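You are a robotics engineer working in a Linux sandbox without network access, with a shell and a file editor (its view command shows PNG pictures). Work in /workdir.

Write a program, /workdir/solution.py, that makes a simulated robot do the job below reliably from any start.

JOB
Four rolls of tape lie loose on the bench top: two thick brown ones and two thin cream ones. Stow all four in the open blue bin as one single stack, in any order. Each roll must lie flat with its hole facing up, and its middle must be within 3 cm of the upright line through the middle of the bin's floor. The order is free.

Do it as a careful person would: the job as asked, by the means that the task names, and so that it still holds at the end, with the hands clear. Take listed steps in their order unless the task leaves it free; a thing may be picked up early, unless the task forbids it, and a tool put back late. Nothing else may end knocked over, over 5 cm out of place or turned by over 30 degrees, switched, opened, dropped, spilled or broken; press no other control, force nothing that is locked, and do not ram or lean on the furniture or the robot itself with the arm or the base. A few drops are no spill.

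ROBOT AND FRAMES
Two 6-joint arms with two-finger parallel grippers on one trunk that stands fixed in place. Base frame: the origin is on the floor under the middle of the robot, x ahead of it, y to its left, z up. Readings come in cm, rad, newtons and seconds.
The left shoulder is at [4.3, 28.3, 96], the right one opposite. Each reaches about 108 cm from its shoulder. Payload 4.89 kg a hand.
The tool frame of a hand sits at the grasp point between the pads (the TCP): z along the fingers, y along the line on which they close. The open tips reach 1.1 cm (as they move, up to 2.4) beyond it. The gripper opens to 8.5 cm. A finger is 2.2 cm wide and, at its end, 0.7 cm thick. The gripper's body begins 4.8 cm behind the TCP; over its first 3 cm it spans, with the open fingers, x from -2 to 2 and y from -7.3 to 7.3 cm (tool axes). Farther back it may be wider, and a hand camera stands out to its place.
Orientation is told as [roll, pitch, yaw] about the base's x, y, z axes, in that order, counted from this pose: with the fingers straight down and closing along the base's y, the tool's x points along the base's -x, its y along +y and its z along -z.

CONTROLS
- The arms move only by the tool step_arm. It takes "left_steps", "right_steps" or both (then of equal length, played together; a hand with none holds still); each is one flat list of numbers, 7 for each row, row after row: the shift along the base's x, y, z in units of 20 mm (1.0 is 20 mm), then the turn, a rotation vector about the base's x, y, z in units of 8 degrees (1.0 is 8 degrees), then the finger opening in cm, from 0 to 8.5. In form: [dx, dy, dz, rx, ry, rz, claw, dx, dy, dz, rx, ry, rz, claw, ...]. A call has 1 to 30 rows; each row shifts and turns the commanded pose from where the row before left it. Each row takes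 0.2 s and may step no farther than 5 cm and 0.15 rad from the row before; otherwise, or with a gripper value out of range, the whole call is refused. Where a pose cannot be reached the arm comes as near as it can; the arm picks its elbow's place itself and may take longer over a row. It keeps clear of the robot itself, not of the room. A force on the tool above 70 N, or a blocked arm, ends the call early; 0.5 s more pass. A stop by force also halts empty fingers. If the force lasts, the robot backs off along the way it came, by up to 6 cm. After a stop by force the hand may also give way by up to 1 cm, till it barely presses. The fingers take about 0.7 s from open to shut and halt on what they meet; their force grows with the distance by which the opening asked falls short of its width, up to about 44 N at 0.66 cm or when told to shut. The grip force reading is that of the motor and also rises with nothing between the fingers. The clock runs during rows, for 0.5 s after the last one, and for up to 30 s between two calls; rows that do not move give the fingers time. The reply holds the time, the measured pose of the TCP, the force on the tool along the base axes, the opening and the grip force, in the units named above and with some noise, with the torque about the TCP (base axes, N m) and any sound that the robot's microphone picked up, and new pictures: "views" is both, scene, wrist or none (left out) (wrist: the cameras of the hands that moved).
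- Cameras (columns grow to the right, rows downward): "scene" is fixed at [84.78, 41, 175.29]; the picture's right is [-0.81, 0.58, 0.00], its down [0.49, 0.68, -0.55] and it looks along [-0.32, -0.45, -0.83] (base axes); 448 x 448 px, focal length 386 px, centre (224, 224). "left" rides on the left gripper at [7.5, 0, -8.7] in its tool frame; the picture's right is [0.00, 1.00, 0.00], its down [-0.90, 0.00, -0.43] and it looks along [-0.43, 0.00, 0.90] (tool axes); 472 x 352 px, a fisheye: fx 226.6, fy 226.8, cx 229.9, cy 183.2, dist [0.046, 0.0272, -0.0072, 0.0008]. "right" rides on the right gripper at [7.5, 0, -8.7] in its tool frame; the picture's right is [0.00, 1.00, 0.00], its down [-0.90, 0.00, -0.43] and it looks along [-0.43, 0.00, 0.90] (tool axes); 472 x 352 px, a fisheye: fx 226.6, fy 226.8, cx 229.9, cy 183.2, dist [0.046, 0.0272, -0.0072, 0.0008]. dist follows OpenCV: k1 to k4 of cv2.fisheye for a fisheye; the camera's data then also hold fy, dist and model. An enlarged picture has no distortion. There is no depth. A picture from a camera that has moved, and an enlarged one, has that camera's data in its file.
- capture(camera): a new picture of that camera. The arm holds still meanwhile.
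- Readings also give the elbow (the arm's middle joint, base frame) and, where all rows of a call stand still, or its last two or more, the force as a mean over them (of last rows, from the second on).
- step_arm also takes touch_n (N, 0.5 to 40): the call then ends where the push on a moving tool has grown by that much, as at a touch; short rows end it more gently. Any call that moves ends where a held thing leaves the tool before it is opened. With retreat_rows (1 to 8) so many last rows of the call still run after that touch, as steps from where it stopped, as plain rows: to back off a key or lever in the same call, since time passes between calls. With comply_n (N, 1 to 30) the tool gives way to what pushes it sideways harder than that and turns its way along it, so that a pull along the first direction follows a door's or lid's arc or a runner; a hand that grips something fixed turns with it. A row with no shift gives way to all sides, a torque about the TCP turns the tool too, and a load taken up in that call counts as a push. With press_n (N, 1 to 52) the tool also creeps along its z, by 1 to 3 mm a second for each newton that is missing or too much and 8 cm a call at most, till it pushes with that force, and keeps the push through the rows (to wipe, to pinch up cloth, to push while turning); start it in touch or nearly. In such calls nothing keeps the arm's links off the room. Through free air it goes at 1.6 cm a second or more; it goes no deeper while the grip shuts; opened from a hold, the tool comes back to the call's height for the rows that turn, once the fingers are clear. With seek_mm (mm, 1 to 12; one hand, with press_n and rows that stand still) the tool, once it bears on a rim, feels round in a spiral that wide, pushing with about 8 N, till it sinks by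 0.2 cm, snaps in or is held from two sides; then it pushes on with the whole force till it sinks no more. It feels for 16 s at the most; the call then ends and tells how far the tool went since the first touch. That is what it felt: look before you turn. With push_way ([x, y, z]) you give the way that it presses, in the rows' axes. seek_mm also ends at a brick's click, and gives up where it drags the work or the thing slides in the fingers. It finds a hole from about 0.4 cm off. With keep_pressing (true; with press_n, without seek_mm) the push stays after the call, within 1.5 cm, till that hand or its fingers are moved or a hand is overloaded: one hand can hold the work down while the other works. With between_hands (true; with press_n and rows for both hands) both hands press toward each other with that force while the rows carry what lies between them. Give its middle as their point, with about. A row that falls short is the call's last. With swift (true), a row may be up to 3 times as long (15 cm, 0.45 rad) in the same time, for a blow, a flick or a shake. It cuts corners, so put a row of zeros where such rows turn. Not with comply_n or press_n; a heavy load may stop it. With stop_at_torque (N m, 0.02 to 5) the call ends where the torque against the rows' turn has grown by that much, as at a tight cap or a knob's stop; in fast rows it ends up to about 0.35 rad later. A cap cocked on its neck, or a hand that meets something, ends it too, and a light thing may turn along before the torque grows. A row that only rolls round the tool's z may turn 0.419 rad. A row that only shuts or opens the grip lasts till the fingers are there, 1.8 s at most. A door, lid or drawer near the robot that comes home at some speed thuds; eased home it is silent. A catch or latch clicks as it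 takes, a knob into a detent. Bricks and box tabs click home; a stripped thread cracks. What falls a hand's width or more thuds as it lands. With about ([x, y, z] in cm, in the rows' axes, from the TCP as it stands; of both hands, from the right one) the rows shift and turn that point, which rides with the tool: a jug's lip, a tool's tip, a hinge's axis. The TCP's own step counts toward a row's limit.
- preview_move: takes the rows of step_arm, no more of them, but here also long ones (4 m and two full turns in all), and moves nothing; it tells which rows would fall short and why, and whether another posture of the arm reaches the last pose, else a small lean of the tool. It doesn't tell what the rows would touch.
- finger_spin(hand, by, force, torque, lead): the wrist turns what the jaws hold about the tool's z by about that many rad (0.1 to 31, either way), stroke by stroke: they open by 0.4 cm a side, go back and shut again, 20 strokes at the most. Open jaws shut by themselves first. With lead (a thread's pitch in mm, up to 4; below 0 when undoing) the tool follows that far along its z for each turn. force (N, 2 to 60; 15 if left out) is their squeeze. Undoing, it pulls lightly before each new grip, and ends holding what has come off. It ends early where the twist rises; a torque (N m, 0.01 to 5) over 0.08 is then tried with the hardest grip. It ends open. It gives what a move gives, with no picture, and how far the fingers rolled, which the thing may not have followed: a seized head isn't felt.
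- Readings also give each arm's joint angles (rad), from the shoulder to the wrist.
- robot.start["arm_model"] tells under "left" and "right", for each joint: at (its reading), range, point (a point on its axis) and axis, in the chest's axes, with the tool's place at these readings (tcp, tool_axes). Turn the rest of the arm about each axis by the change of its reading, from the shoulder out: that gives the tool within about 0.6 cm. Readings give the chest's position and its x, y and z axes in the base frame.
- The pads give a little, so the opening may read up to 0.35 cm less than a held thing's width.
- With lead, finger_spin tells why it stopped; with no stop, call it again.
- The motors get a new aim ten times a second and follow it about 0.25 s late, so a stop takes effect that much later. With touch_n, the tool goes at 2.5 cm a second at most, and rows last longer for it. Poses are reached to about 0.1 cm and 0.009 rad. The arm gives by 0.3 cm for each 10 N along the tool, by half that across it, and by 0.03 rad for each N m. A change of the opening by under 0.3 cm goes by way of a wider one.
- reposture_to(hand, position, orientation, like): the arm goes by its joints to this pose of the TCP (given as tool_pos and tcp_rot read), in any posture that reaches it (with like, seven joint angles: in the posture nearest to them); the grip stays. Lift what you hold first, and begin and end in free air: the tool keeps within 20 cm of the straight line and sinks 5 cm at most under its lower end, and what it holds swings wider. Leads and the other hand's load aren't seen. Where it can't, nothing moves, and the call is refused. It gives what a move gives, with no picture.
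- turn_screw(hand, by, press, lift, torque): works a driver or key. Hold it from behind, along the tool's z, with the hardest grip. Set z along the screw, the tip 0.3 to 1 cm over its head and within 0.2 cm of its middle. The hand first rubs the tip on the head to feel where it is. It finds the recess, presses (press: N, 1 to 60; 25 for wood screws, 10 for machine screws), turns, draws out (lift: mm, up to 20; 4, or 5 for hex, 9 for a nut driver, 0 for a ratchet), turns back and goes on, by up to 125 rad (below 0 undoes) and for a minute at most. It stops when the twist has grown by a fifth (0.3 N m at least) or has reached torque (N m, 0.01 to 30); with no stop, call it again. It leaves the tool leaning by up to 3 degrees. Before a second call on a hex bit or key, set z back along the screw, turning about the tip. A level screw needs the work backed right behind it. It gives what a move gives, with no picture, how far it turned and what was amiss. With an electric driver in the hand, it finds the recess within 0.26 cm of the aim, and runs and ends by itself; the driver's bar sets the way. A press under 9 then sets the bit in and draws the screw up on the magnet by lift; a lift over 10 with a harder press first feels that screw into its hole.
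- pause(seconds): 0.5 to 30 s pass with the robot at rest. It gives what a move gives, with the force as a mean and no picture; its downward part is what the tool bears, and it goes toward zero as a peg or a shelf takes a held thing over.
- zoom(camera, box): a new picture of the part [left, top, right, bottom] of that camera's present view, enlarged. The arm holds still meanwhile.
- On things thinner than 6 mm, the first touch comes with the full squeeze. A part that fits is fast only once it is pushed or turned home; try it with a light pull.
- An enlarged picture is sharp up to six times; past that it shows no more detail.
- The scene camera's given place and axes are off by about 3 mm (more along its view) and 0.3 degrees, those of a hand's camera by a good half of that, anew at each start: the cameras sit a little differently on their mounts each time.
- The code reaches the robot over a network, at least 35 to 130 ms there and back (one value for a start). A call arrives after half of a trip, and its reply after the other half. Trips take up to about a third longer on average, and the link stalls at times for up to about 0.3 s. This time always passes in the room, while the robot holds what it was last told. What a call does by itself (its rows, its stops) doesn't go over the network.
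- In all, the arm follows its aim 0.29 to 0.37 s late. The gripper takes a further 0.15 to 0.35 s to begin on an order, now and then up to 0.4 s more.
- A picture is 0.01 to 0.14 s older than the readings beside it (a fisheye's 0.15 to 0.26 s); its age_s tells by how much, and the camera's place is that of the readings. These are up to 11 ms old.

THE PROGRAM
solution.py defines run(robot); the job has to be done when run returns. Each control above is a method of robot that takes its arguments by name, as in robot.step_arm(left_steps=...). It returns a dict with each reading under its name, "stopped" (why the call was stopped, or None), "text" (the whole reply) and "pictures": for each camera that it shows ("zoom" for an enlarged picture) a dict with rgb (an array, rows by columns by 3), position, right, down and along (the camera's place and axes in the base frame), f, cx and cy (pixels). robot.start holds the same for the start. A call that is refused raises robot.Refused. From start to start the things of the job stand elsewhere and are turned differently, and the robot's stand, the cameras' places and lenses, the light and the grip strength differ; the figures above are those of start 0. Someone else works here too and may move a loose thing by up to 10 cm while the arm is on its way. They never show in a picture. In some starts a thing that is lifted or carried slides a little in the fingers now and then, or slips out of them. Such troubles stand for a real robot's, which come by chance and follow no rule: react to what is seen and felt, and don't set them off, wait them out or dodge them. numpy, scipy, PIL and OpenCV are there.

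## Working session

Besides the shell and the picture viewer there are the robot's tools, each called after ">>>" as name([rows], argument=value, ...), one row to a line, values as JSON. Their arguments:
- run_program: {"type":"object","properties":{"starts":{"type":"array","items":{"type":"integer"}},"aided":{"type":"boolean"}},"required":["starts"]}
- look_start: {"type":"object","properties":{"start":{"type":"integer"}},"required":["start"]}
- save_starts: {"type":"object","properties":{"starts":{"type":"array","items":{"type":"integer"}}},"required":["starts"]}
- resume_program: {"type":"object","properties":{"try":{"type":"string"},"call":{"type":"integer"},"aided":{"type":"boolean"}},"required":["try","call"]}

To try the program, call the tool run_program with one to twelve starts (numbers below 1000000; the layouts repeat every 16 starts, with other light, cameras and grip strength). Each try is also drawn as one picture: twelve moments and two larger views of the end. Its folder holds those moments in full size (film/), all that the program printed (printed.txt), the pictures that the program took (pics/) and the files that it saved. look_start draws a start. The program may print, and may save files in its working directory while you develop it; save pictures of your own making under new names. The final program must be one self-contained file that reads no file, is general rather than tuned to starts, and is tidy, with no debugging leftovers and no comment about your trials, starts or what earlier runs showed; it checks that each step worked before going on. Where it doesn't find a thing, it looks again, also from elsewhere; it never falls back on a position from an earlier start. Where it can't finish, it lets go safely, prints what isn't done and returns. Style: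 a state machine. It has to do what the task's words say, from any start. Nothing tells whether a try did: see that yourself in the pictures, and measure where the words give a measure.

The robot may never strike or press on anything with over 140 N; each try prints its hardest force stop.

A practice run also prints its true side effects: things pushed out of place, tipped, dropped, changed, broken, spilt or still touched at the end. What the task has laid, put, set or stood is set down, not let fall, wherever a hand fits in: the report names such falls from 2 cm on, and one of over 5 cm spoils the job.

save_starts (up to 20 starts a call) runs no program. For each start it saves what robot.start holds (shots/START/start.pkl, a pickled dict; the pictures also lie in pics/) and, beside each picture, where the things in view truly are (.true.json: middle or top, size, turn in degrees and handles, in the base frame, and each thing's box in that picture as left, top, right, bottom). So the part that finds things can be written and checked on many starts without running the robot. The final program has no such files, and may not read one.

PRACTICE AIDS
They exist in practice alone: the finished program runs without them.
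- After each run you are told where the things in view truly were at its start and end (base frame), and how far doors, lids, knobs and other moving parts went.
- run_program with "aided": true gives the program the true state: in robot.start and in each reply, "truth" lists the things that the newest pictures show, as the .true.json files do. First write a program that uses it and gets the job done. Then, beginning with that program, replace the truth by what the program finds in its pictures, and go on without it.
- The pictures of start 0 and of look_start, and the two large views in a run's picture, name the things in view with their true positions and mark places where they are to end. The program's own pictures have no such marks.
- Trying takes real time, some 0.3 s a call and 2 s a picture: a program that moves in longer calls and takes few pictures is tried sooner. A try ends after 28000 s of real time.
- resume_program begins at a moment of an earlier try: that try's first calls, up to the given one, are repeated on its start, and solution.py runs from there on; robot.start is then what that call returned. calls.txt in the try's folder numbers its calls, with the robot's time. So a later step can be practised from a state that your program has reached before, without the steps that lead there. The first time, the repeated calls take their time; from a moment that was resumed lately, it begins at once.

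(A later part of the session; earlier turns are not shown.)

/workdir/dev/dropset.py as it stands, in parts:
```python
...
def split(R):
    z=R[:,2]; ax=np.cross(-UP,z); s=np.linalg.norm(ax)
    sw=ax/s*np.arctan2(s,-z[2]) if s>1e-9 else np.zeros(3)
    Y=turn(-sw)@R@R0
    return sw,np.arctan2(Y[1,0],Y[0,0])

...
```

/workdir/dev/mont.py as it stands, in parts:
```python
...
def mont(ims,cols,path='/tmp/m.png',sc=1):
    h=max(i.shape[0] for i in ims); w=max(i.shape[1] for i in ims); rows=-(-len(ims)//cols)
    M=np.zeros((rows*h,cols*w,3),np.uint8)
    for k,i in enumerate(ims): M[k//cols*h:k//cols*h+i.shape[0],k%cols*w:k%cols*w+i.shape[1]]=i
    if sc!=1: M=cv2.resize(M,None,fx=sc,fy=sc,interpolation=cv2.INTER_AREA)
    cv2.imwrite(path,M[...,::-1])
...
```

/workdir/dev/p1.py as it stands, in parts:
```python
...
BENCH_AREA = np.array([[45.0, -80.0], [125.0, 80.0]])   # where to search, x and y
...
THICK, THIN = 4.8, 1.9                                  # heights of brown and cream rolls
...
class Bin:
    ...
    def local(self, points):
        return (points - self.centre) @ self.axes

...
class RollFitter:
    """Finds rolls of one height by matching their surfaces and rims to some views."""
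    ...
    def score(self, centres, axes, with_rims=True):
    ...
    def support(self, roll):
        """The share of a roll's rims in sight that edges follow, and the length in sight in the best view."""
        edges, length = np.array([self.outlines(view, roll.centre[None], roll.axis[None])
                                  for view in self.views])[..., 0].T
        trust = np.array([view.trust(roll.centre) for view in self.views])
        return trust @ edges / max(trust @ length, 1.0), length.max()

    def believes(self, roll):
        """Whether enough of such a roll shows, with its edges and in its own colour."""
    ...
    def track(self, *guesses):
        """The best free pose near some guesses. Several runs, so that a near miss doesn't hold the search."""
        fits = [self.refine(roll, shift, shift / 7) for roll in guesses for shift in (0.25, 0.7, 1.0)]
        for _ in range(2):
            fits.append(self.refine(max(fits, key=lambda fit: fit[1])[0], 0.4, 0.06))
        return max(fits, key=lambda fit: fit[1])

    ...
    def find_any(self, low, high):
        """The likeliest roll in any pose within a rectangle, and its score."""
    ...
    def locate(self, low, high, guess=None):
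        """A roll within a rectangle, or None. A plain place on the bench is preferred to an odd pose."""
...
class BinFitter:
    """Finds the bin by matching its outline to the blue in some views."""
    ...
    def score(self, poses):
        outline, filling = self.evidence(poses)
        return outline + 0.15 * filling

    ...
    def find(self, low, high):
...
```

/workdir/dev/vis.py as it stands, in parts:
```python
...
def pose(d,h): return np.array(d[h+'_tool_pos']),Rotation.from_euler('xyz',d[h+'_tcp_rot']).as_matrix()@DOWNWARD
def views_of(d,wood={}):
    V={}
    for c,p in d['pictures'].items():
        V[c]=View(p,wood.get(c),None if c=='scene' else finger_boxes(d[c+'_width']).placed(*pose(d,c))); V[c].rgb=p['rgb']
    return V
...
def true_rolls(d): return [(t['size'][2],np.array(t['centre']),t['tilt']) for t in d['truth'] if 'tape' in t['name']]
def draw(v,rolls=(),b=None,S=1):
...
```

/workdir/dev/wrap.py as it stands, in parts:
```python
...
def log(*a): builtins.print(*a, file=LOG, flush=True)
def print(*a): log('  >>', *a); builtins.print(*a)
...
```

>>> run_program(starts=[47,48,49,50,51,52,53,54,55,56,57,62], aided=true)

```text
start 47: the program ran to its end; ended at 1266 s after 300 calls; force stops 0; side effects: brown tape tipped; brown tape on the floor; brown tape was dropped, not set down; picture: runs/008_start47/film.png
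truly, at the start (base frame, cm): packing tape roll middle [68.4, 4.7, 92.4], turned -86.0 degrees; blue bin top [77.5, -14.0, 90.4], turned -115.0 degrees; packing tape roll middle [60.5, -34.3, 92.4], turned 65.0 degrees; clear tape roll middle [79.3, -35.3, 91.0], turned 104.0 degrees; clear tape roll middle [90.5, 19.1, 91.0], turned 4.0 degrees; kitchen scale tare button middle [66.2, 39.5, 91.9], slid to -0.0 (shut 0.0, open 0.2); marker pen middle [67.8, -60.0, 90.9], turned -20.0 degrees; parts bin middle [77.5, -14.0, 96.2], turned -115.0 degrees; kitchen scale middle [74.8, 45.0, 90.9], turned -90.0 degrees
truly, at the end (base frame, cm): packing tape roll middle [4.0, 69.2, 2.4], turned 85.0 degrees; packing tape roll middle [77.6, -14.3, 92.8], turned 157.0 degrees; clear tape roll middle [77.6, -14.4, 96.2], turned 126.0 degrees; clear tape roll middle [77.3, -14.3, 98.1], turned -71.0 degrees; kitchen scale tare button middle [66.2, 39.5, 91.9], slid to -0.0 (shut 0.0, open 0.2); kitchen scale middle [74.8, 45.0, 90.9], turned -90.0 degrees; marker pen middle [67.8, -60.0, 90.9], turned -20.0 degrees
truly, parts that move: kitchen scale tare button slides from 0 (shut) to 2 (open) mm: -0 at the start, -0 to -0 on the way, -0 at the end; stapler arm turns from 0 (shut) to 9 (open) degrees: -0 at the start, -0 to -0 on the way, -0 at the end
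The brown roll slipped out of the fingers; looking for it.
The brown roll isn't where it was; looking again.
The cream roll slipped out of the fingers; looking for it.
The cream roll slipped out of the fingers; looking for it.
Not done: 1 of the rolls not stacked, 1 of them not found.

start 48: the program ran to its end; ended at 600 s after 209 calls; force stops 0; side effects: none; picture: runs/008_start48/film.png
truly, at the start (base frame, cm): packing tape roll middle [59.4, 22.8, 92.4], turned -97.0 degrees; blue bin top [71.3, -4.1, 90.4], turned 128.0 degrees; packing tape roll middle [60.4, -31.9, 92.4], turned 73.0 degrees; clear tape roll middle [78.5, -30.4, 91.0], turned -95.0 degrees; clear tape roll middle [73.1, 21.7, 91.0], turned 6.0 degrees; parts bin middle [71.3, -4.1, 96.2], turned 128.0 degrees; kitchen scale tare button middle [66.2, 44.5, 91.9], slid to -0.0 (shut 0.0, open 0.2); marker pen middle [67.8, -55.0, 90.9], turned -20.0 degrees
truly, at the end (base frame, cm): packing tape roll middle [71.6, -3.9, 92.8], turned -94.0 degrees; packing tape roll middle [71.1, -4.1, 97.6], turned -21.0 degrees; clear tape roll middle [71.4, -4.2, 102.9], turned -116.0 degrees; clear tape roll middle [71.3, -4.2, 101.0], turned -16.0 degrees; kitchen scale tare button middle [66.2, 44.5, 91.9], slid to -0.0 (shut 0.0, open 0.2); marker pen middle [67.8, -55.0, 90.9], turned -20.0 degrees; kitchen scale middle [74.8, 50.0, 90.9], turned -90.0 degrees
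truly, parts that move: kitchen scale tare button slides from 0 (shut) to 2 (open) mm: -0 at the start, -0 to -0 on the way, -0 at the end; stapler arm turns from 0 (shut) to 9 (open) degrees: -0 at the start, -0 to -0 on the way, -0 at the end
The brown roll isn't where it was; looking again.
The brown roll slipped out of the fingers; looking for it.
The brown roll slipped out of the fingers; looking for it.
The cream roll slipped out of the fingers; looking for it.
Done: the four rolls are stacked in the bin.

start 49: the program ran to its end; ended at 1744 s after 491 calls; force stops 0; side effects: brown tape tipped; brown tape was dropped, not set down; picture: runs/008_start49/film.png
truly, at the start (base frame, cm): packing tape roll middle [66.6, 37.5, 92.4], turned 19.0 degrees; blue bin top [76.3, -5.2, 90.4], turned -72.0 degrees; packing tape roll middle [60.6, -29.0, 92.4], turned 11.0 degrees; clear tape roll middle [98.0, -36.0, 91.0], turned -64.0 degrees; clear tape roll middle [90.9, 30.0, 91.0], turned -38.0 degrees; kitchen scale tare button middle [66.2, 49.5, 91.9], slid to -0.0 (shut 0.0, open 0.2); parts bin middle [76.3, -5.2, 96.2], turned -72.0 degrees; kitchen scale middle [74.8, 55.0, 90.9], turned -90.0 degrees
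truly, at the end (base frame, cm): packing tape roll middle [66.6, 37.5, 92.4], turned 19.0 degrees; blue bin top [76.3, -5.2, 90.4], turned -73.0 degrees; packing tape roll middle [70.8, -7.3, 95.6], turned -163.0 degrees; clear tape roll middle [98.0, -36.0, 91.0], turned -64.0 degrees; clear tape roll middle [90.9, 30.0, 91.0], turned -38.0 degrees; kitchen scale tare button middle [66.2, 49.5, 91.9], slid to -0.0 (shut 0.0, open 0.2); marker pen middle [67.8, -50.0, 90.9], turned -20.0 degrees
truly, parts that move: kitchen scale tare button slides from 0 (shut) to 2 (open) mm: -0 at the start, -0 to -0 on the way, -0 at the end; stapler arm turns from 0 (shut) to 9 (open) degrees: -0 at the start, -0 to -0 on the way, -0 at the end
The brown roll isn't where it was; looking again.
The brown roll slipped out of the fingers; looking for it.
The brown roll isn't where it was; looking again.
The brown roll isn't where it was; looking again.
The brown roll isn't where it was; looking again.
The brown roll isn't where it was; looking again.
The brown roll isn't where it was; looking again.
The brown roll isn't where it was; looking again.
The brown roll isn't where it was; looking again.
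The brown roll isn't where it was; looking again.
The brown roll isn't where it was; looking again.
The brown roll isn't where it was; looking again.
The brown roll isn't where it was; looking again.
The brown roll isn't where it was; looking again.
The brown roll isn't where it was; looking again.
The brown roll isn't where it was; looking again.
The brown roll isn't where it was; looking again.
The brown roll isn't where it was; looking again.
The brown roll isn't where it was; looking again.
The brown roll isn't where it was; looking again.
The brown roll isn't where it was; looking again.
The brown roll isn't where it was; looking again.
The brown roll isn't where it was; looking again.
The brown roll isn't where it was; looking again.
The brown roll isn't where it was; looking again.
The brown roll isn't where it was; looking again.
The brown roll isn't where it was; looking again.
The brown roll isn't where it was; looking again.
The brown roll isn't where it was; looking again.
The brown roll isn't where it was; looking again.
Not done: 4 of the rolls not stacked, 0 of them not found.

start 50: the program ran to its end; ended at 429 s after 160 calls; force stops 0; side effects: none; picture: runs/008_start50/film.png
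truly, at the start (base frame, cm): packing tape roll middle [66.5, 33.1, 92.4], turned 174.0 degrees; blue bin top [70.1, -4.9, 90.4], turned 162.0 degrees; packing tape roll middle [75.5, -35.3, 92.4], turned -84.0 degrees; clear tape roll middle [102.9, -27.8, 91.0], turned -144.0 degrees; clear tape roll middle [66.5, 16.2, 91.0], turned 15.0 degrees; kitchen scale tare button middle [66.2, 49.5, 91.9], slid to -0.0 (shut 0.0, open 0.2); parts bin middle [70.1, -4.9, 96.2], turned 162.0 degrees; marker pen middle [67.8, -50.0, 90.9], turned -20.0 degrees; kitchen scale middle [74.8, 55.0, 90.9], turned -90.0 degrees
truly, at the end (base frame, cm): packing tape roll middle [69.7, -5.2, 97.6], turned 134.0 degrees; packing tape roll middle [70.1, -4.9, 92.8], turned -78.0 degrees; clear tape roll middle [69.4, -5.1, 102.9], turned -126.0 degrees; clear tape roll middle [69.7, -5.6, 101.0], turned 9.0 degrees; kitchen scale tare button middle [66.2, 49.5, 91.9], slid to -0.0 (shut 0.0, open 0.2); marker pen middle [67.8, -50.0, 90.9], turned -20.0 degrees
truly, parts that move: kitchen scale tare button slides from 0 (shut) to 2 (open) mm: -0 at the start, -0 to -0 on the way, -0 at the end; stapler arm turns from 0 (shut) to 9 (open) degrees: -0 at the start, -0 to -0 on the way, -0 at the end
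The brown roll isn't where it was; looking again.
The cream roll slipped out of the fingers; looking for it.
Done: the four rolls are stacked in the bin.

start 51: the program ran to its end; ended at 279 s after 102 calls; force stops 0; side effects: spare tape was dropped, not set down; picture: runs/008_start51/film.png
truly, at the start (base frame, cm): packing tape roll middle [74.9, 33.3, 92.4], turned 90.0 degrees; packing tape roll middle [73.4, -11.8, 92.4], turned -115.0 degrees; clear tape roll middle [71.6, -37.1, 91.0], turned 82.0 degrees; clear tape roll middle [83.1, 20.4, 91.0], turned -83.0 degrees; kitchen scale tare button middle [66.2, 49.5, 91.9], slid to -0.0 (shut 0.0, open 0.2)
truly, at the end (base frame, cm): packing tape roll middle [86.6, 5.9, 92.8], turned 10.0 degrees; packing tape roll middle [86.1, 6.0, 97.6], turned -136.0 degrees; clear tape roll middle [85.6, 6.6, 102.9], turned 143.0 degrees; clear tape roll middle [85.1, 6.7, 101.0], turned -35.0 degrees; kitchen scale tare button middle [66.2, 49.5, 91.9], slid to -0.0 (shut 0.0, open 0.2); marker pen middle [67.8, -50.0, 90.9], turned -20.0 degrees
truly, parts that move: kitchen scale tare button slides from 0 (shut) to 2 (open) mm: -0 at the start, -0 to -0 on the way, -0 at the end; stapler arm turns from 0 (shut) to 9 (open) degrees: -0 at the start, -0 to -0 on the way, -0 at the end
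The cream roll slipped out of the fingers; looking for it.
Done: the four rolls are stacked in the bin.

start 52: the program ran to its end; ended at 2801 s after 721 calls; force stops 0; side effects: brown tape tipped; brown tape on the floor; brown tape was dropped, not set down; brown tape was dropped, not set down; picture: runs/008_start52/film.png
truly, at the start (base frame, cm): packing tape roll middle [60.1, 25.1, 92.4], turned -66.0 degrees; blue bin top [66.7, -2.6, 90.4], turned -123.0 degrees; packing tape roll middle [64.9, -26.9, 92.4], turned 119.0 degrees; clear tape roll middle [97.2, -26.7, 91.0], turned -171.0 degrees; clear tape roll middle [79.7, 28.8, 91.0], turned -69.0 degrees; parts bin middle [66.7, -2.6, 96.2], turned -123.0 degrees; kitchen scale tare button middle [66.2, 44.5, 91.9], slid to -0.0 (shut 0.0, open 0.2); kitchen scale middle [74.8, 50.0, 90.9], turned -90.0 degrees
truly, at the end (base frame, cm): packing tape roll middle [71.2, -6.7, 95.6], turned 144.0 degrees; packing tape roll middle [47.6, -22.9, 2.4], turned 170.0 degrees; clear tape roll middle [97.2, -26.7, 91.0], turned -171.0 degrees; clear tape roll middle [79.7, 28.8, 91.0], turned -69.0 degrees; kitchen scale tare button middle [66.2, 44.5, 91.9], slid to -0.0 (shut 0.0, open 0.2); marker pen middle [67.8, -55.0, 90.9], turned -20.0 degrees; kitchen scale middle [74.8, 50.0, 90.9], turned -90.0 degrees
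truly, parts that move: kitchen scale tare button slides from 0 (shut) to 2 (open) mm: -0 at the start, -0 to -0 on the way, -0 at the end; stapler arm turns from 0 (shut) to 9 (open) degrees: -0 at the start, -0 to -0 on the way, -0 at the end
The brown roll slipped out of the fingers; looking for it.
The brown roll slipped out of the fingers; looking for it.
The brown roll isn't where it was; looking again.
The brown roll isn't where it was; looking again.
The brown roll isn't where it was; looking again.
The brown roll isn't where it was; looking again.
The brown roll isn't where it was; looking again.
The brown roll isn't where it was; looking again.
The brown roll isn't where it was; looking again.
The brown roll isn't where it was; looking again.
The brown roll isn't where it was; looking again.
The brown roll isn't where it was; looking again.
The brown roll isn't where it was; looking again.
The brown roll isn't where it was; looking again.
The brown roll isn't where it was; looking again.
The brown roll isn't where it was; looking again.
The brown roll isn't where it was; looking again.
Not done: 4 of the rolls not stacked, 1 of them not found.

start 53: the program ran to its end; ended at 1599 s after 354 calls; force stops 0; side effects: brown tape tipped; picture: runs/008_start53/film.png
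truly, at the start (base frame, cm): packing tape roll middle [63.4, 7.0, 92.4], turned -132.0 degrees; packing tape roll middle [72.9, -37.3, 92.4], turned -37.0 degrees; clear tape roll middle [90.0, -25.8, 91.0], turned -34.0 degrees; clear tape roll middle [99.1, 23.8, 91.0], turned -109.0 degrees; marker pen middle [67.8, -55.0, 90.9], turned -20.0 degrees
truly, at the end (base frame, cm): packing tape roll middle [83.8, -1.1, 95.6], turned -132.0 degrees; packing tape roll middle [72.9, -37.3, 92.4], turned -37.0 degrees; clear tape roll middle [90.0, -25.8, 91.0], turned -34.0 degrees; clear tape roll middle [99.1, 23.8, 91.0], turned -109.0 degrees; kitchen scale tare button middle [66.2, 44.5, 91.9], slid to -0.0 (shut 0.0, open 0.2); marker pen middle [67.8, -55.0, 90.9], turned -20.0 degrees; kitchen scale middle [74.8, 50.0, 90.9], turned -90.0 degrees
truly, parts that move: kitchen scale tare button slides from 0 (shut) to 2 (open) mm: -0 at the start, -0 to -0 on the way, -0 at the end
The brown roll slipped out of the fingers; looking for it.
Not done: 4 of the rolls not stacked, 0 of them not found.

start 54: the program ran to its end; ended at 1519 s after 457 calls; force stops 0; side effects: none; picture: runs/008_start54/film.png
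truly, at the start (base frame, cm): packing tape roll middle [71.4, 31.1, 92.4], turned 33.0 degrees; blue bin top [83.7, -1.6, 90.4], turned 28.0 degrees; packing tape roll middle [78.4, -40.8, 92.4], turned -148.0 degrees; clear tape roll middle [80.5, -22.4, 91.0], turned -175.0 degrees; clear tape roll middle [92.1, 32.0, 91.0], turned -32.0 degrees; kitchen scale tare button middle [66.2, 44.5, 91.9], slid to -0.0 (shut 0.0, open 0.2); parts bin middle [83.7, -1.6, 96.2], turned 28.0 degrees; right dispatch bench drawer middle [74.6, -27.9, 77.8], slid to 0.0 (shut 0.0, open 41.5)
truly, at the end (base frame, cm): packing tape roll middle [84.0, -2.1, 97.6], turned 68.0 degrees; packing tape roll middle [83.8, -1.9, 92.8], turned -118.0 degrees; clear tape roll middle [84.3, -2.3, 101.0], turned 144.0 degrees; clear tape roll middle [84.4, -2.5, 102.9], turned -30.0 degrees; kitchen scale tare button middle [66.2, 44.5, 91.9], slid to -0.0 (shut 0.0, open 0.2); marker pen middle [67.8, -55.0, 90.9], turned -20.0 degrees; kitchen scale middle [74.8, 50.0, 90.9], turned -90.0 degrees
truly, parts that move: kitchen scale tare button slides from 0 (shut) to 2 (open) mm: -0 at the start, -0 to -0 on the way, -0 at the end; right dispatch bench drawer slides from 0 (shut) to 415 (open) mm: 0 at the start, 0 to 0 on the way, 0 at the end; stapler arm turns from 0 (shut) to 9 (open) degrees: -0 at the start, -0 to -0 on the way, -0 at the end
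The brown roll isn't where it was; looking again.
The cream roll slipped out of the fingers; looking for it.
The cream roll isn't where it was; looking again.
The brown roll slipped out of the fingers; looking for it.
The brown roll isn't where it was; looking again.
The brown roll isn't where it was; looking again.
The brown roll isn't where it was; looking again.
The brown roll isn't where it was; looking again.
The brown roll isn't where it was; looking again.
The brown roll isn't where it was; looking again.
The brown roll slipped out of the fingers; looking for it.
Done: the four rolls are stacked in the bin.

start 55: the program ran to its end; ended at 779 s after 264 calls; force stops 0; side effects: brown tape tipped; picture: runs/008_start55/film.png
truly, at the start (base frame, cm): packing tape roll middle [62.8, 29.2, 92.4], turned -88.0 degrees; blue bin top [76.7, -14.8, 90.4], turned -111.0 degrees; packing tape roll middle [59.5, -41.1, 92.4], turned 9.0 degrees; clear tape roll middle [81.6, -37.3, 91.0], turned 93.0 degrees; clear tape roll middle [64.3, 10.8, 91.0], turned 121.0 degrees; kitchen scale tare button middle [66.2, 39.5, 91.9], slid to -0.0 (shut 0.0, open 0.2); parts bin middle [76.7, -14.8, 96.2], turned -111.0 degrees; marker pen middle [67.8, -60.0, 90.9], turned -20.0 degrees; kitchen scale middle [74.8, 45.0, 90.9], turned -90.0 degrees
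truly, at the end (base frame, cm): packing tape roll middle [75.7, -14.0, 97.6], turned -59.0 degrees; packing tape roll middle [75.3, -13.8, 92.8], turned -136.0 degrees; clear tape roll middle [76.7, -14.2, 102.9], turned 110.0 degrees; clear tape roll middle [76.2, -14.2, 101.0], turned 122.0 degrees; kitchen scale tare button middle [66.2, 39.5, 91.9], slid to -0.0 (shut 0.0, open 0.2); kitchen scale middle [74.8, 45.0, 90.9], turned -90.0 degrees; marker pen middle [67.8, -60.0, 90.9], turned -20.0 degrees
truly, parts that move: kitchen scale tare button slides from 0 (shut) to 2 (open) mm: -0 at the start, -0 to -0 on the way, -0 at the end; stapler arm turns from 0 (shut) to 9 (open) degrees: -0 at the start, -0 to -0 on the way, -0 at the end; right dispatch bench drawer slides from 0 (shut) to 415 (open) mm: 0 at the start, 0 to 0 on the way, 0 at the end; left dispatch bench drawer slides from 0 (shut) to 415 (open) mm: 0 at the start, 0 to 0 on the way, 0 at the end
The brown roll slipped out of the fingers; looking for it.
The brown roll isn't where it was; looking again.
The brown roll slipped out of the fingers; looking for it.
The brown roll isn't where it was; looking again.
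The brown roll isn't where it was; looking again.
The brown roll slipped out of the fingers; looking for it.
Done: the four rolls are stacked in the bin.

start 56: the program ran to its end; ended at 428 s after 152 calls; force stops 0; side effects: brown tape was dropped, not set down; picture: runs/008_start56/film.png
truly, at the start (base frame, cm): packing tape roll middle [64.0, 28.0, 92.4], turned 161.0 degrees; blue bin top [72.4, -20.1, 90.4], turned 99.0 degrees; packing tape roll middle [64.2, -38.6, 92.4], turned 50.0 degrees; clear tape roll middle [92.1, -38.6, 91.0], turned 103.0 degrees; clear tape roll middle [80.5, 12.2, 91.0], turned 54.0 degrees; parts bin middle [72.4, -20.1, 96.2], turned 99.0 degrees; marker pen middle [67.8, -60.0, 90.9], turned -20.0 degrees; right dispatch bench drawer middle [74.6, -32.9, 77.8], slid to 0.0 (shut 0.0, open 41.5); kitchen scale tare button middle [66.2, 39.5, 91.9], slid to -0.0 (shut 0.0, open 0.2)
truly, at the end (base frame, cm): packing tape roll middle [71.9, -18.5, 97.6], turned -150.0 degrees; packing tape roll middle [72.4, -20.5, 92.8], turned 128.0 degrees; clear tape roll middle [72.1, -19.2, 101.0], turned 89.0 degrees; clear tape roll middle [72.5, -19.4, 102.9], turned 88.0 degrees; kitchen scale tare button middle [66.2, 39.5, 91.9], slid to -0.0 (shut 0.0, open 0.2); kitchen scale middle [74.8, 45.0, 90.9], turned -90.0 degrees; marker pen middle [67.8, -60.0, 90.9], turned -20.0 degrees
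truly, parts that move: right dispatch bench drawer slides from 0 (shut) to 415 (open) mm: 0 at the start, 0 to 0 on the way, 0 at the end; kitchen scale tare button slides from 0 (shut) to 2 (open) mm: -0 at the start, -0 to -0 on the way, -0 at the end; stapler arm turns from 0 (shut) to 9 (open) degrees: -0 at the start, -0 to -0 on the way, -0 at the end
The brown roll isn't where it was; looking again.
The brown roll slipped out of the fingers; looking for it.
The brown roll slipped out of the fingers; looking for it.
The brown roll slipped out of the fingers; looking for it.
Done: the four rolls are stacked in the bin.

start 57: the program ran to its end; ended at 552 s after 205 calls; force stops 0; side effects: none; picture: runs/008_start57/film.png
truly, at the start (base frame, cm): packing tape roll middle [76.0, 33.5, 92.4], turned -101.0 degrees; packing tape roll middle [66.1, -38.2, 92.4], turned -86.0 degrees; clear tape roll middle [84.4, -30.2, 91.0], turned 78.0 degrees; clear tape roll middle [79.6, 16.1, 91.0], turned -136.0 degrees; kitchen scale tare button middle [66.2, 44.5, 91.9], slid to -0.0 (shut 0.0, open 0.2); marker pen middle [67.8, -55.0, 90.9], turned -20.0 degrees; parts bin middle [77.8, -4.2, 96.2], turned -87.0 degrees
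truly, at the end (base frame, cm): packing tape roll middle [78.2, -4.0, 92.8], turned 152.0 degrees; packing tape roll middle [78.2, -4.3, 97.6], turned -16.0 degrees; clear tape roll middle [77.6, -4.3, 101.0], turned 140.0 degrees; clear tape roll middle [77.7, -4.1, 102.9], turned 155.0 degrees; kitchen scale tare button middle [66.2, 44.5, 91.9], slid to -0.0 (shut 0.0, open 0.2); marker pen middle [67.8, -55.0, 90.9], turned -20.0 degrees; kitchen scale middle [74.8, 50.0, 90.9], turned -90.0 degrees
truly, parts that move: kitchen scale tare button slides from 0 (shut) to 2 (open) mm: -0 at the start, -0 to -0 on the way, -0 at the end; stapler arm turns from 0 (shut) to 9 (open) degrees: -0 at the start, -0 to -0 on the way, -0 at the end
The cream roll slipped out of the fingers; looking for it.
The cream roll slipped out of the fingers; looking for it.
Done: the four rolls are stacked in the bin.

start 62: the program ran to its end; ended at 1868 s after 513 calls; force stops 0; side effects: brown tape tipped; brown tape was dropped, not set down; brown tape was dropped, not set down; picture: runs/008_start62/film.png
truly, at the start (base frame, cm): packing tape roll middle [71.8, 12.7, 92.4], turned 154.0 degrees; blue bin top [76.6, -5.2, 90.4], turned -78.0 degrees; packing tape roll middle [77.3, -24.8, 92.4], turned 105.0 degrees; clear tape roll middle [81.7, -41.0, 91.0], turned 133.0 degrees; clear tape roll middle [91.3, 19.2, 91.0], turned 5.0 degrees; parts bin middle [76.6, -5.2, 96.2], turned -78.0 degrees
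truly, at the end (base frame, cm): packing tape roll middle [67.5, 6.5, 92.4], turned 131.0 degrees; blue bin top [76.5, -5.1, 90.4], turned -78.0 degrees; packing tape roll middle [82.1, -4.3, 95.6], turned -23.0 degrees; clear tape roll middle [81.7, -41.0, 91.0], turned 133.0 degrees; clear tape roll middle [91.3, 19.2, 91.0], turned 5.0 degrees; kitchen scale tare button middle [71.2, 44.5, 91.9], slid to -0.0 (shut 0.0, open 0.2)
truly, parts that move: kitchen scale tare button slides from 0 (shut) to 2 (open) mm: -0 at the start, -0 to -0 on the way, -0 at the end; stapler arm turns from 0 (shut) to 9 (open) degrees: -0 at the start, -0 to -0 on the way, -0 at the end
The brown roll slipped out of the fingers; looking for it.
The brown roll slipped out of the fingers; looking for it.
The brown roll slipped out of the fingers; looking for it.
The brown roll isn't where it was; looking again.
The brown roll isn't where it was; looking again.
The brown roll isn't where it was; looking again.
The brown roll isn't where it was; looking again.
The brown roll isn't where it was; looking again.
The brown roll isn't where it was; looking again.
The brown roll isn't where it was; looking again.
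The brown roll isn't where it was; looking again.
The brown roll isn't where it was; looking again.
The brown roll isn't where it was; looking again.
The brown roll isn't where it was; looking again.
The brown roll isn't where it was; looking again.
The brown roll isn't where it was; looking again.
The brown roll isn't where it was; looking again.
The brown roll isn't where it was; looking again.
The brown roll isn't where it was; looking again.
The brown roll isn't where it was; looking again.
The brown roll isn't where it was; looking again.
The brown roll isn't where it was; looking again.
The brown roll isn't where it was; looking again.
The brown roll isn't where it was; looking again.
The brown roll isn't where it was; looking again.
The brown roll isn't where it was; looking again.
The brown roll isn't where it was; looking again.
The brown roll isn't where it was; looking again.
The brown roll isn't where it was; looking again.
The brown roll isn't where it was; looking again.
Not done: 4 of the rolls not stacked, 0 of them not found.
```

```bash
cd /workdir; cat > dev/lg.sh <<'E'
#!/bin/bash
# compact log: lg.sh run start [n lines after first drop]
grep -v -e "survey ->" -e "find_bin ->" -e "approach -> AIM" -e "touch_n': 3" -e "recover -> SURVEY" -e ">>" runs/$1_start$2/log.txt | sed -e 's/ \[[0-9.]*s\]//' -e 's/, /,/g' -e 's/true tilt/tt/' -e 's/ t[0-9]* / /' | awk -v n=${3:-25} -v pat="${4:-DELIB|left the tool}" '$0~pat{f=1} f&&c++<n' | cut -c1-190
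E
chmod +x dev/lg.sh; for s in 49 53; do echo == $s; dev/lg.sh 008 $s 12; done; echo == 62; dev/lg.sh 008 62 40 | tail -14; echo == 47; dev/lg.sh 008 47 14; echo == 52; dev/lg.sh 008 52 26 | grep -v "find_rolls -> SEARCH" | grep -v "search ->"
```

```text
== 49
DELIBERATE DROP,stack 0 cm before end 7.2
#27 carry -> RECOVER 
#37 find_rolls -> CHOOSE stack  loose 4.8@[66.9,37.7,92.4]/0 4.8@[71.0,-7.5,95.6]/85 1.9@[98.1,-35.8,91.0]/0 1.9@[91.2,30.2,91.0]/0
#37 choose -> APPROACH right 4.8@[71.0,-7.5,95.6]/85 w4.8 d2.0 slope 6 cost 16.3 direct False
#43 aim -> SURVEY 4.8@[71.0,-7.5,95.6]/85(err [0.2,-0.2,0.0] tt 90)
#53 find_rolls -> CHOOSE stack  loose 4.8@[66.9,37.7,92.4]/0 4.8@[71.0,-7.5,95.7]/85 1.9@[98.1,-35.9,91.0]/0 1.9@[91.2,30.2,91.0]/0
#53 choose -> APPROACH right 4.8@[71.0,-7.5,95.7]/85 w4.8 d2.0 slope 6 cost 19.2 direct False
#59 aim -> SURVEY 4.8@[71.0,-7.5,95.7]/85(err [0.2,-0.2,0.1] tt 90)
#69 find_rolls -> CHOOSE stack  loose 4.8@[66.9,37.7,92.4]/0 4.8@[71.0,-7.4,95.6]/85 1.9@[98.1,-35.8,91.0]/0 1.9@[91.1,30.3,91.0]/0
#69 choose -> APPROACH right 4.8@[71.0,-7.4,95.6]/85 w4.8 d2.0 slope 5 cost 22.2 direct False
#75 aim -> SURVEY 4.8@[71.0,-7.4,95.6]/85(err [0.2,-0.1,-0.0] tt 90)
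#85 find_rolls -> CHOOSE stack  loose 4.8@[66.9,37.7,92.4]/0 4.8@[71.0,-7.5,95.6]/85 1.9@[98.1,-35.9,91.0]/0 1.9@[91.2,30.2,91.0]/0
== 53
DELIBERATE DROP,stack 0 cm before end 8.2
#22 carry -> RECOVER 
#33 find_rolls -> CHOOSE stack  loose 4.8@[73.0,-37.4,92.4]/0 4.8@[83.8,-1.1,95.9]/90 1.9@[99.0,23.5,91.0]/0 1.9@[90.2,-25.9,91.0]/0
#33 choose -> MAKE_ROOM 
#33 make_room -> SURVEY 
#44 find_rolls -> CHOOSE stack  loose 4.8@[73.1,-37.4,92.4]/0 4.8@[83.8,-1.1,95.8]/89 1.9@[99.0,23.5,91.0]/0 1.9@[90.2,-26.0,91.0]/0
#44 choose -> MAKE_ROOM 
#44 make_room -> SURVEY 
#55 find_rolls -> CHOOSE stack  loose 4.8@[73.0,-37.4,92.4]/0 4.8@[83.8,-1.1,95.8]/90 1.9@[99.0,23.5,91.0]/0 1.9@[90.2,-25.9,91.0]/0
#55 choose -> MAKE_ROOM 
#55 make_room -> SURVEY 
#66 find_rolls -> CHOOSE stack  loose 4.8@[73.1,-37.4,92.4]/0 4.8@[83.8,-1.1,95.8]/90 1.9@[99.0,23.5,91.0]/0 1.9@[90.2,-25.9,91.0]/0
== 62
#123 choose -> APPROACH right 4.8@[81.8,-4.3,95.5]/90 w4.8 d2.0 slope 7 cost 25.2 direct False
#129 aim -> SURVEY 4.8@[81.8,-4.3,95.5]/90(err [-0.3,-0.0,-0.1] tt 90)
#139 find_rolls -> CHOOSE stack  loose 4.8@[67.2,6.5,92.4]/0 4.8@[81.8,-4.3,95.5]/90 1.9@[81.5,-40.8,91.0]/0 1.9@[91.0,19.2,91.0]/0
#139 choose -> APPROACH right 4.8@[81.8,-4.3,95.5]/90 w4.8 d2.0 slope 8 cost 28.2 direct False
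#145 aim -> SURVEY 4.8@[81.8,-4.3,95.5]/90(err [-0.3,-0.0,-0.1] tt 90)
#155 find_rolls -> CHOOSE stack  loose 4.8@[67.2,6.5,92.4]/0 4.8@[81.8,-4.3,95.5]/90 1.9@[81.5,-40.8,91.0]/0 1.9@[91.0,19.2,91.0]/0
#155 choose -> APPROACH right 4.8@[81.8,-4.3,95.5]/90 w4.8 d2.0 slope 7 cost 31.2 direct False
#159 aim -> AIM 4.8@[81.2,-4.7,95.3]/83(err [-0.9,-0.4,-0.3] tt 90)
#163 aim -> SURVEY 4.8@[81.2,-4.7,95.3]/83(err [-0.9,-0.4,-0.3] tt 90)
#173 find_rolls -> CHOOSE stack  loose 4.8@[67.2,6.6,92.4]/0 4.8@[81.8,-4.3,95.5]/90 1.9@[81.5,-40.8,91.0]/0 1.9@[91.0,19.2,91.0]/0
#173 choose -> APPROACH right 4.8@[81.8,-4.3,95.5]/90 w4.8 d2.0 slope 8 cost 34.3 direct False
#179 aim -> SURVEY 4.8@[81.8,-4.3,95.5]/90(err [-0.3,-0.0,-0.1] tt 90)
#189 find_rolls -> CHOOSE stack  loose 4.8@[67.2,6.5,92.4]/0 4.8@[81.8,-4.3,95.5]/90 1.9@[81.5,-40.8,91.0]/0 1.9@[91.0,19.2,91.0]/0
#189 choose -> APPROACH right 4.8@[81.8,-4.3,95.5]/90 w4.8 d2.0 slope 7 cost 37.2 direct False
== 47
DELIBERATE DROP,stack 0 cm before end 16.1
     #20 r t68.6 n2 {} [74.06,-11.46,110.88] w 0.01 F [-0.3,0.2,0.3]  ['heard: thud,thud']
#21 carry -> RECOVER 
#31 find_rolls -> SEARCH stack  loose 4.8@[60.5,-34.4,92.4]/0 1.9@[79.3,-35.3,91.0]/0 1.9@[90.3,19.2,91.0]/0
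#34 search -> FIND_ROLLS 
#34 find_rolls -> SEARCH stack  loose 4.8@[60.5,-34.4,92.4]/0 1.9@[79.3,-35.3,91.0]/0 1.9@[90.3,19.2,91.0]/0
#37 search -> FIND_ROLLS 
#37 find_rolls -> SEARCH stack  loose 4.8@[60.5,-34.4,92.4]/0 1.9@[79.3,-35.3,91.0]/0 1.9@[90.3,19.2,91.0]/0
#40 search -> FIND_ROLLS 
#40 find_rolls -> SEARCH stack  loose 4.8@[60.5,-34.4,92.4]/0 1.9@[79.3,-35.3,91.0]/0 1.9@[90.3,19.2,91.0]/0
#43 search -> FIND_ROLLS 
#43 find_rolls -> SEARCH stack  loose 4.8@[60.5,-34.4,92.4]/0 1.9@[79.3,-35.3,91.0]/0 1.9@[90.3,19.2,91.0]/0
#46 search -> FIND_ROLLS 
#46 find_rolls -> SEARCH stack  loose 4.8@[60.5,-34.4,92.4]/0 1.9@[79.3,-35.3,91.0]/0 1.9@[90.3,19.2,91.0]/0
== 52
DELIBERATE DROP,stack 0 cm before end 15.6
#23 carry -> RECOVER 
#57 choose -> APPROACH left 4.8@[60.3,25.1,92.4]/0 w1.55 d1.7 slope 0 cost 4.2 direct True
#62 aim -> GRASP 4.8@[60.3,25.1,92.4]/0(err [0.2,0.0,0.0] tt 0)
#65 grasp -> LIFT 4.8@[60.3,25.1,92.4]/0(err [0.0,-0.1,0.0] tt 0) depth 1.8 w 1.7
#67 lift -> CARRY 4.8@[60.2,25.1,108.0]/1(err [-0.0,-0.0,-0.0] tt 1) depth 1.8 w 1.7
DELIBERATE DROP,stack 0 cm before end 11.8
#69 carry -> RECOVER 
```

```bash
cd /workdir; cat > dev/t8.py <<'E'
from vis import *
ims=[]
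def load(R,n,wood): return list(views_of(pickle.load(open(glob.glob(f'{R}{n:03d}_*.pkl')[0],'rb')),wood).values())
for s,first,aims in((49,30,(40,43)),(62,116,(126,129)),(53,25,())):
    R=f'runs/008_start{s}/'; fs=sorted(glob.glob(R+'*.pkl'))
    wood={c:v.wood for c,v in views_of(pickle.load(open(fs[0],'rb'))).items()}
    ns=[int(f.split('/')[-1][:3]) for f in fs]; i=min(range(len(ns)),key=lambda k:abs(ns[k]-first) if 'survey' in fs[k] else 999)
    V=[v for n in ns[i:i+4] for v in load(R,n,wood)]
    b=BinFitter(V).find(*BENCH_AREA); r0=RollFitter(THICK,V,[b]).find_any(b.centre[:2]-12,b.centre[:2]+12)[0]; print(s,b.local(r0.centre).round(1),(r0.axis@b.axes).round(2))
    ims+=[draw(V[4],[r0],None)]
    for n in (ns[i+4:i+6] if aims else ()):
        v=load(R,n,wood); F=RollFitter(THICK,v,[b]); r=F.locate(r0.centre[:2]-13,r0.centre[:2]+13,r0); t,sc=F.track(r0)
        print(n,'locate',r and (r.centre-r0.centre).round(1),'track',(t.centre-r0.centre).round(1),round(np.degrees(np.arccos(abs(t.axis@r0.axis)))),round(sc),np.round(F.support(t),2),F.believes(t),'prior',F.score(r0.centre[None],r0.axis[None]).round(),np.round(F.support(r0),2))
        ims.append(draw(v[0],[r0],None))
    if not aims: ims+=[draw(V[3],[r0],None),draw(V[5],[r0],None)]
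mont(ims,3)
E
python3 dev/t8.py
```

```text
49 [5.9 0.7 5.6] [0.01 1.   0.09]
40 locate [-0.1  0.6  0.1] track [-0.1  0.6  0.1] 9 65 [ 0.75 59.11] True prior [29.] [ 0.46 18.02]
43 locate [ 0.2 -0.2  0. ] track [-0.2  0.6 -0. ] 9 68 [ 0.74 60.61] True prior [35.] [ 0.56 21.03]
62 [-5.6  0.4  5.5] [0.56 0.83 0.  ]
126 locate [-0.3  1.  -0.3] track [-0.4 -0.5 -0. ] 9 50 [ 0.49 61.76] True prior [27.] [ 0.43 19.53]
129 locate [ 0.2 -0.2  0. ] track [ 0.2 -0.2  0. ] 3 65 [ 0.7 63. ] True prior [28.] [ 0.38 22.53]
53 [0.  3.5 5.9] [ 0.09 -1.    0.  ]
```

View /tmp/m.png

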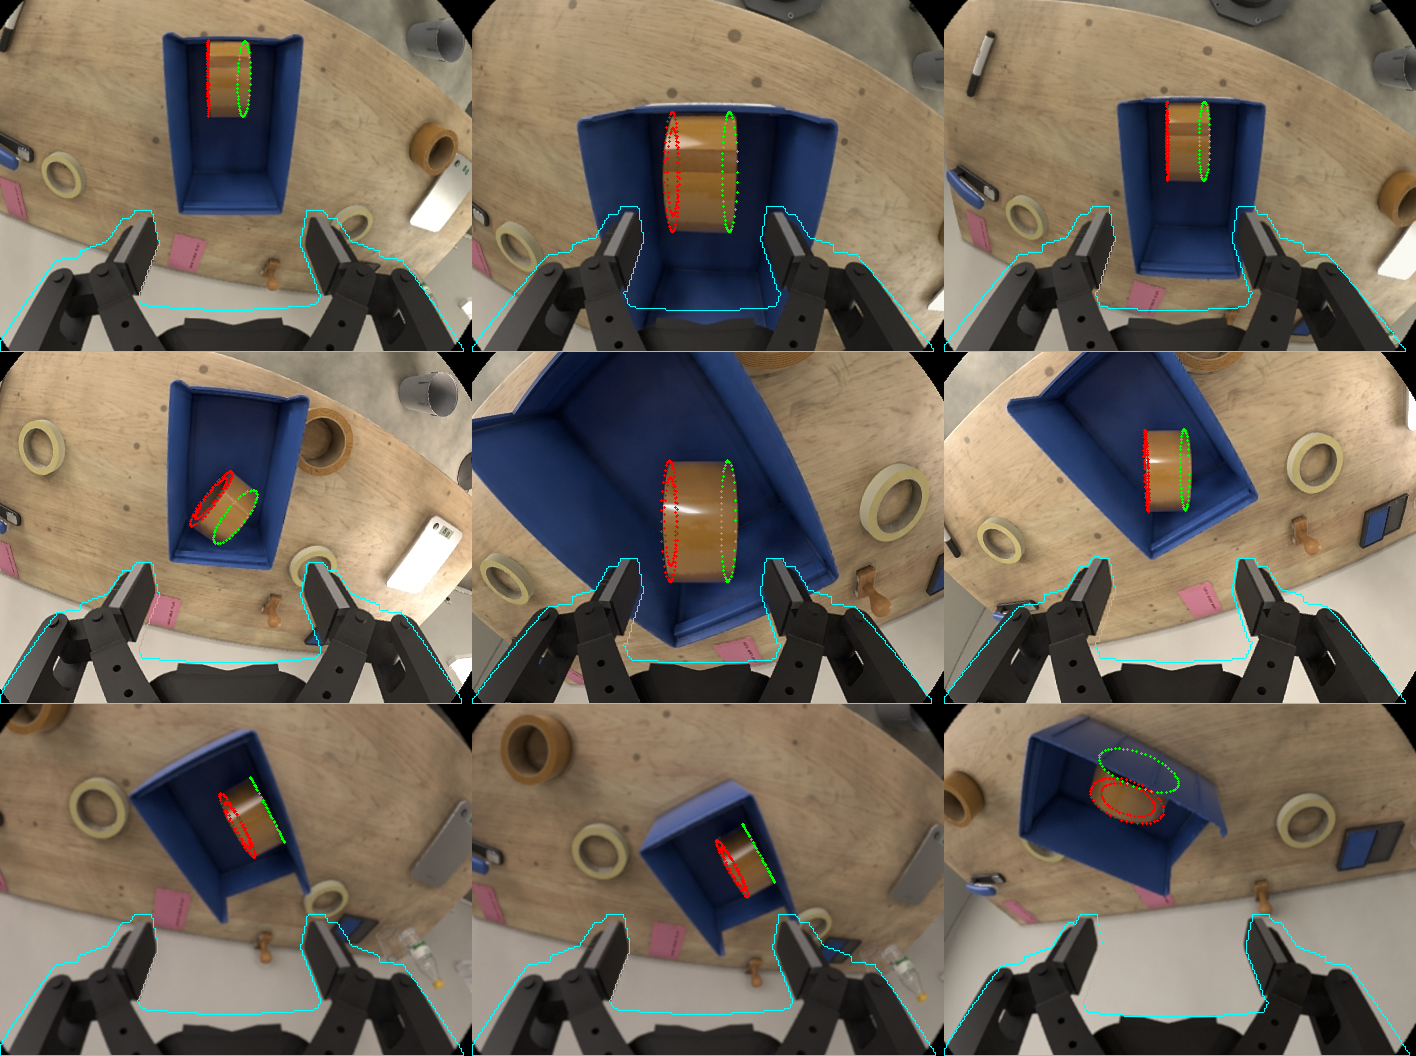

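```bash
cd /workdir; dev/lg.sh 008 55 60 | grep -v -e "find_rolls" -e "carry -> RECOVER" | head -42 | cut -c1-150; python3 - <<'E'
import sys; sys.path.insert(0,'dev')
from vis import *
ims=[]
for f in sorted(glob.glob('runs/008_start55/*_grasp.pkl')):
    d=pickle.load(open(f,'rb')); c=list(d['pictures'])[0]; p=pose(d,c)[0]
    h,x,t=min(true_rolls(d),key=lambda r:np.linalg.norm(r[1]-p)); print(f[-14:],h,t)
    im=d['pictures'][c]['rgb'].copy(); cv2.putText(im,f'{h} tilt {t}',(60,20),0,0.6,(255,0,0),2); ims.append(im)
mont(ims[:8],4)
E
```

```text
DELIBERATE DROP,stack 0 cm before end 4.9
#31 choose -> APPROACH right 4.8@[74.2,-12.0,92.8]/0 w1.55 d3.2 slope 10 cost 3.4 direct True
#35 aim -> GRASP 4.8@[74.1,-12.1,92.8]/0(err [-0.1,0.0,0.0] tt 180)
#38 grasp -> LIFT 4.8@[74.1,-12.1,92.8]/0(err [-0.0,-0.1,0.0] tt 180) depth 3.1 w 1.68
#41 lift -> CARRY 4.8@[74.0,-12.1,108.0]/1(err [-0.1,-0.1,-0.1] tt 179) depth 3.1 w 1.68
#43 carry -> PLACE 4.8@[75.3,-13.9,107.9]/0(err [0.1,0.0,-0.1] tt 180) depth 3.1 w 1.68 put 4.8@[75.3,-13.9,92.8]/0 cost 1.8 stack True
#47 place -> RELEASE 4.8@[75.3,-13.9,92.8]/0(err [-0.0,0.0,-0.1] tt 179) depth 3.1 w 1.68
#51 release -> CHOOSE stack 4.8@[75.2,-13.8,92.8]/0(err [-0.1,0.0,0.0] tt 180) loose 4.8@[62.7,29.2,92.4]/0 1.9@[64.2,10.9,91.0]/0 1.9@[81.6,-37.2,91.
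#51 choose -> APPROACH left 4.8@[62.7,29.2,92.4]/0 w1.55 d3.2 slope 0 cost 2.8 direct True
#58 aim -> CHOOSE 4.8@[62.7,29.2,92.4]/0(err [-0.0,6.6,0.0] tt 0)
#58 choose -> APPROACH right 4.8@[62.6,22.4,92.4]/0 w1.55 d3.2 slope 0 cost 2.1 direct True
#63 aim -> GRASP 4.8@[62.6,22.6,92.4]/0(err [-0.1,-0.0,0.0] tt 0)
#66 grasp -> LIFT 4.8@[62.6,22.6,92.4]/0(err [0.1,-0.0,0.0] tt 0) depth 3.1 w 1.55
#68 lift -> CARRY 4.8@[62.6,22.4,107.7]/1(err [0.1,-0.0,0.0] tt 0) depth 3.1 w 1.55
DELIBERATE DROP,stack 1 cm before end 8.4
#80 choose -> APPROACH left 4.8@[69.6,-12.3,100.5]/90 w4.8 d2.0 slope 10 cost 15.4 direct False
#87 aim -> SURVEY 4.8@[69.6,-12.3,100.5]/90(err [-0.0,-0.1,0.2] tt 92)
#97 choose -> APPROACH right 4.8@[69.6,-12.3,100.6]/89 w4.8 d2.0 slope 20 cost 15.8 direct False
#103 aim -> SURVEY 4.8@[69.6,-12.3,100.6]/89(err [-0.0,-0.1,0.3] tt 92)
#113 choose -> APPROACH left 4.8@[69.6,-12.2,100.5]/89 w4.8 d2.0 slope 40 cost 17.0 direct False
#118 aim -> AIM 4.8@[69.3,-11.6,100.4]/85(err [-0.3,0.6,0.1] tt 92)
#120 aim -> GRASP 4.8@[69.3,-11.6,100.4]/85(err [-0.3,0.6,0.1] tt 92)
#123 grasp -> LIFT 4.8@[69.3,-11.6,100.4]/85(err [-0.4,0.6,0.1] tt 91) depth 1.9 w 5.01
#125 lift -> CARRY 4.8@[69.6,-12.4,110.5]/89(err [-0.3,0.5,0.0] tt 87) depth 1.9 w 4.94
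#127 carry -> PLACE 4.8@[60.0,-2.0,109.8]/26(err [-0.6,0.2,-0.2] tt 20) depth 1.9 w 4.94 put 4.8@[60.0,-2.0,94.4]/26 cost 13.5 stack False
#131 place -> RELEASE 4.8@[60.0,-2.0,93.8]/26(err [-0.6,0.2,-0.2] tt 19) depth 1.9 w 4.94
#133 release -> RECOVER stack 4.8@[75.3,-13.7,92.8]/0(err [-0.0,0.1,0.0] tt 180) loose 1.9@[64.2,10.9,91.0]/0 1.9@[81.6,-37.2,91.0]/0
#144 choose -> APPROACH right 4.8@[60.9,-2.4,92.4]/0 w1.55 d3.2 slope 0 cost 1.5 direct True
#148 aim -> GRASP 4.8@[60.9,-2.3,92.4]/0(err [-0.1,0.1,0.0] tt 0)
#151 grasp -> LIFT 4.8@[60.9,-2.3,92.4]/0(err [-0.1,-0.0,-0.0] tt 0) depth 3.1 w 1.64
#153 lift -> CARRY 4.8@[60.7,-2.4,107.7]/1(err [-0.1,-0.0,0.0] tt 1) depth 3.1 w 1.64
DELIBERATE DROP,stack 1 cm before end 11.7
#165 choose -> APPROACH right 4.8@[69.4,-11.4,98.6]/13 w1.55 d3.2 slope 13 cost 12.6 direct False
#169 aim -> GRASP 4.8@[69.3,-11.4,98.6]/13(err [-0.1,0.1,0.1] tt 13)
#172 grasp -> LIFT 4.8@[69.3,-11.4,98.6]/13(err [0.1,0.2,-0.0] tt 13) depth 3.2 w 1.61
#174 lift -> CARRY 4.8@[68.9,-11.3,108.6]/12(err [-0.1,-0.0,-0.0] tt 13) depth 2.6 w 1.61
#176 carry -> PLACE 4.8@[62.9,-32.0,107.3]/2(err [-0.1,0.1,-0.0] tt 2) depth 2.0 w 1.61 put 4.8@[63.0,-32.0,92.4]/0 cost 1.4 stack False
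#180 place -> RELEASE 4.8@[63.2,-31.9,92.4]/0(err [-0.0,0.1,0.0] tt 0) depth 2.0 w 1.61
#182 release -> RECOVER stack 4.8@[75.3,-13.7,92.8]/0(err [-0.0,0.1,0.0] tt 180) loose 1.9@[64.2,10.8,91.0]/0 1.9@[81.6,-37.2,91.0]/0
#193 choose -> APPROACH right 4.8@[63.2,-31.9,92.4]/0 w1.55 d3.2 slope 0 cost 1.3 direct True
#197 aim -> GRASP 4.8@[63.2,-31.9,92.4]/0(err [-0.0,0.2,0.0] tt 0)
#200 grasp -> LIFT 4.8@[63.2,-31.9,92.4]/0(err [0.2,-0.0,0.0] tt 0) depth 3.2 w 1.58
/017_grasp.pkl 4.8 1
/038_grasp.pkl 4.8 180
/066_grasp.pkl 4.8 0
/123_grasp.pkl 4.8 91
/151_grasp.pkl 4.8 0
/172_grasp.pkl 4.8 13
/200_grasp.pkl 4.8 0
/219_grasp.pkl 1.9 0
/238_grasp.pkl 1.9 0
```

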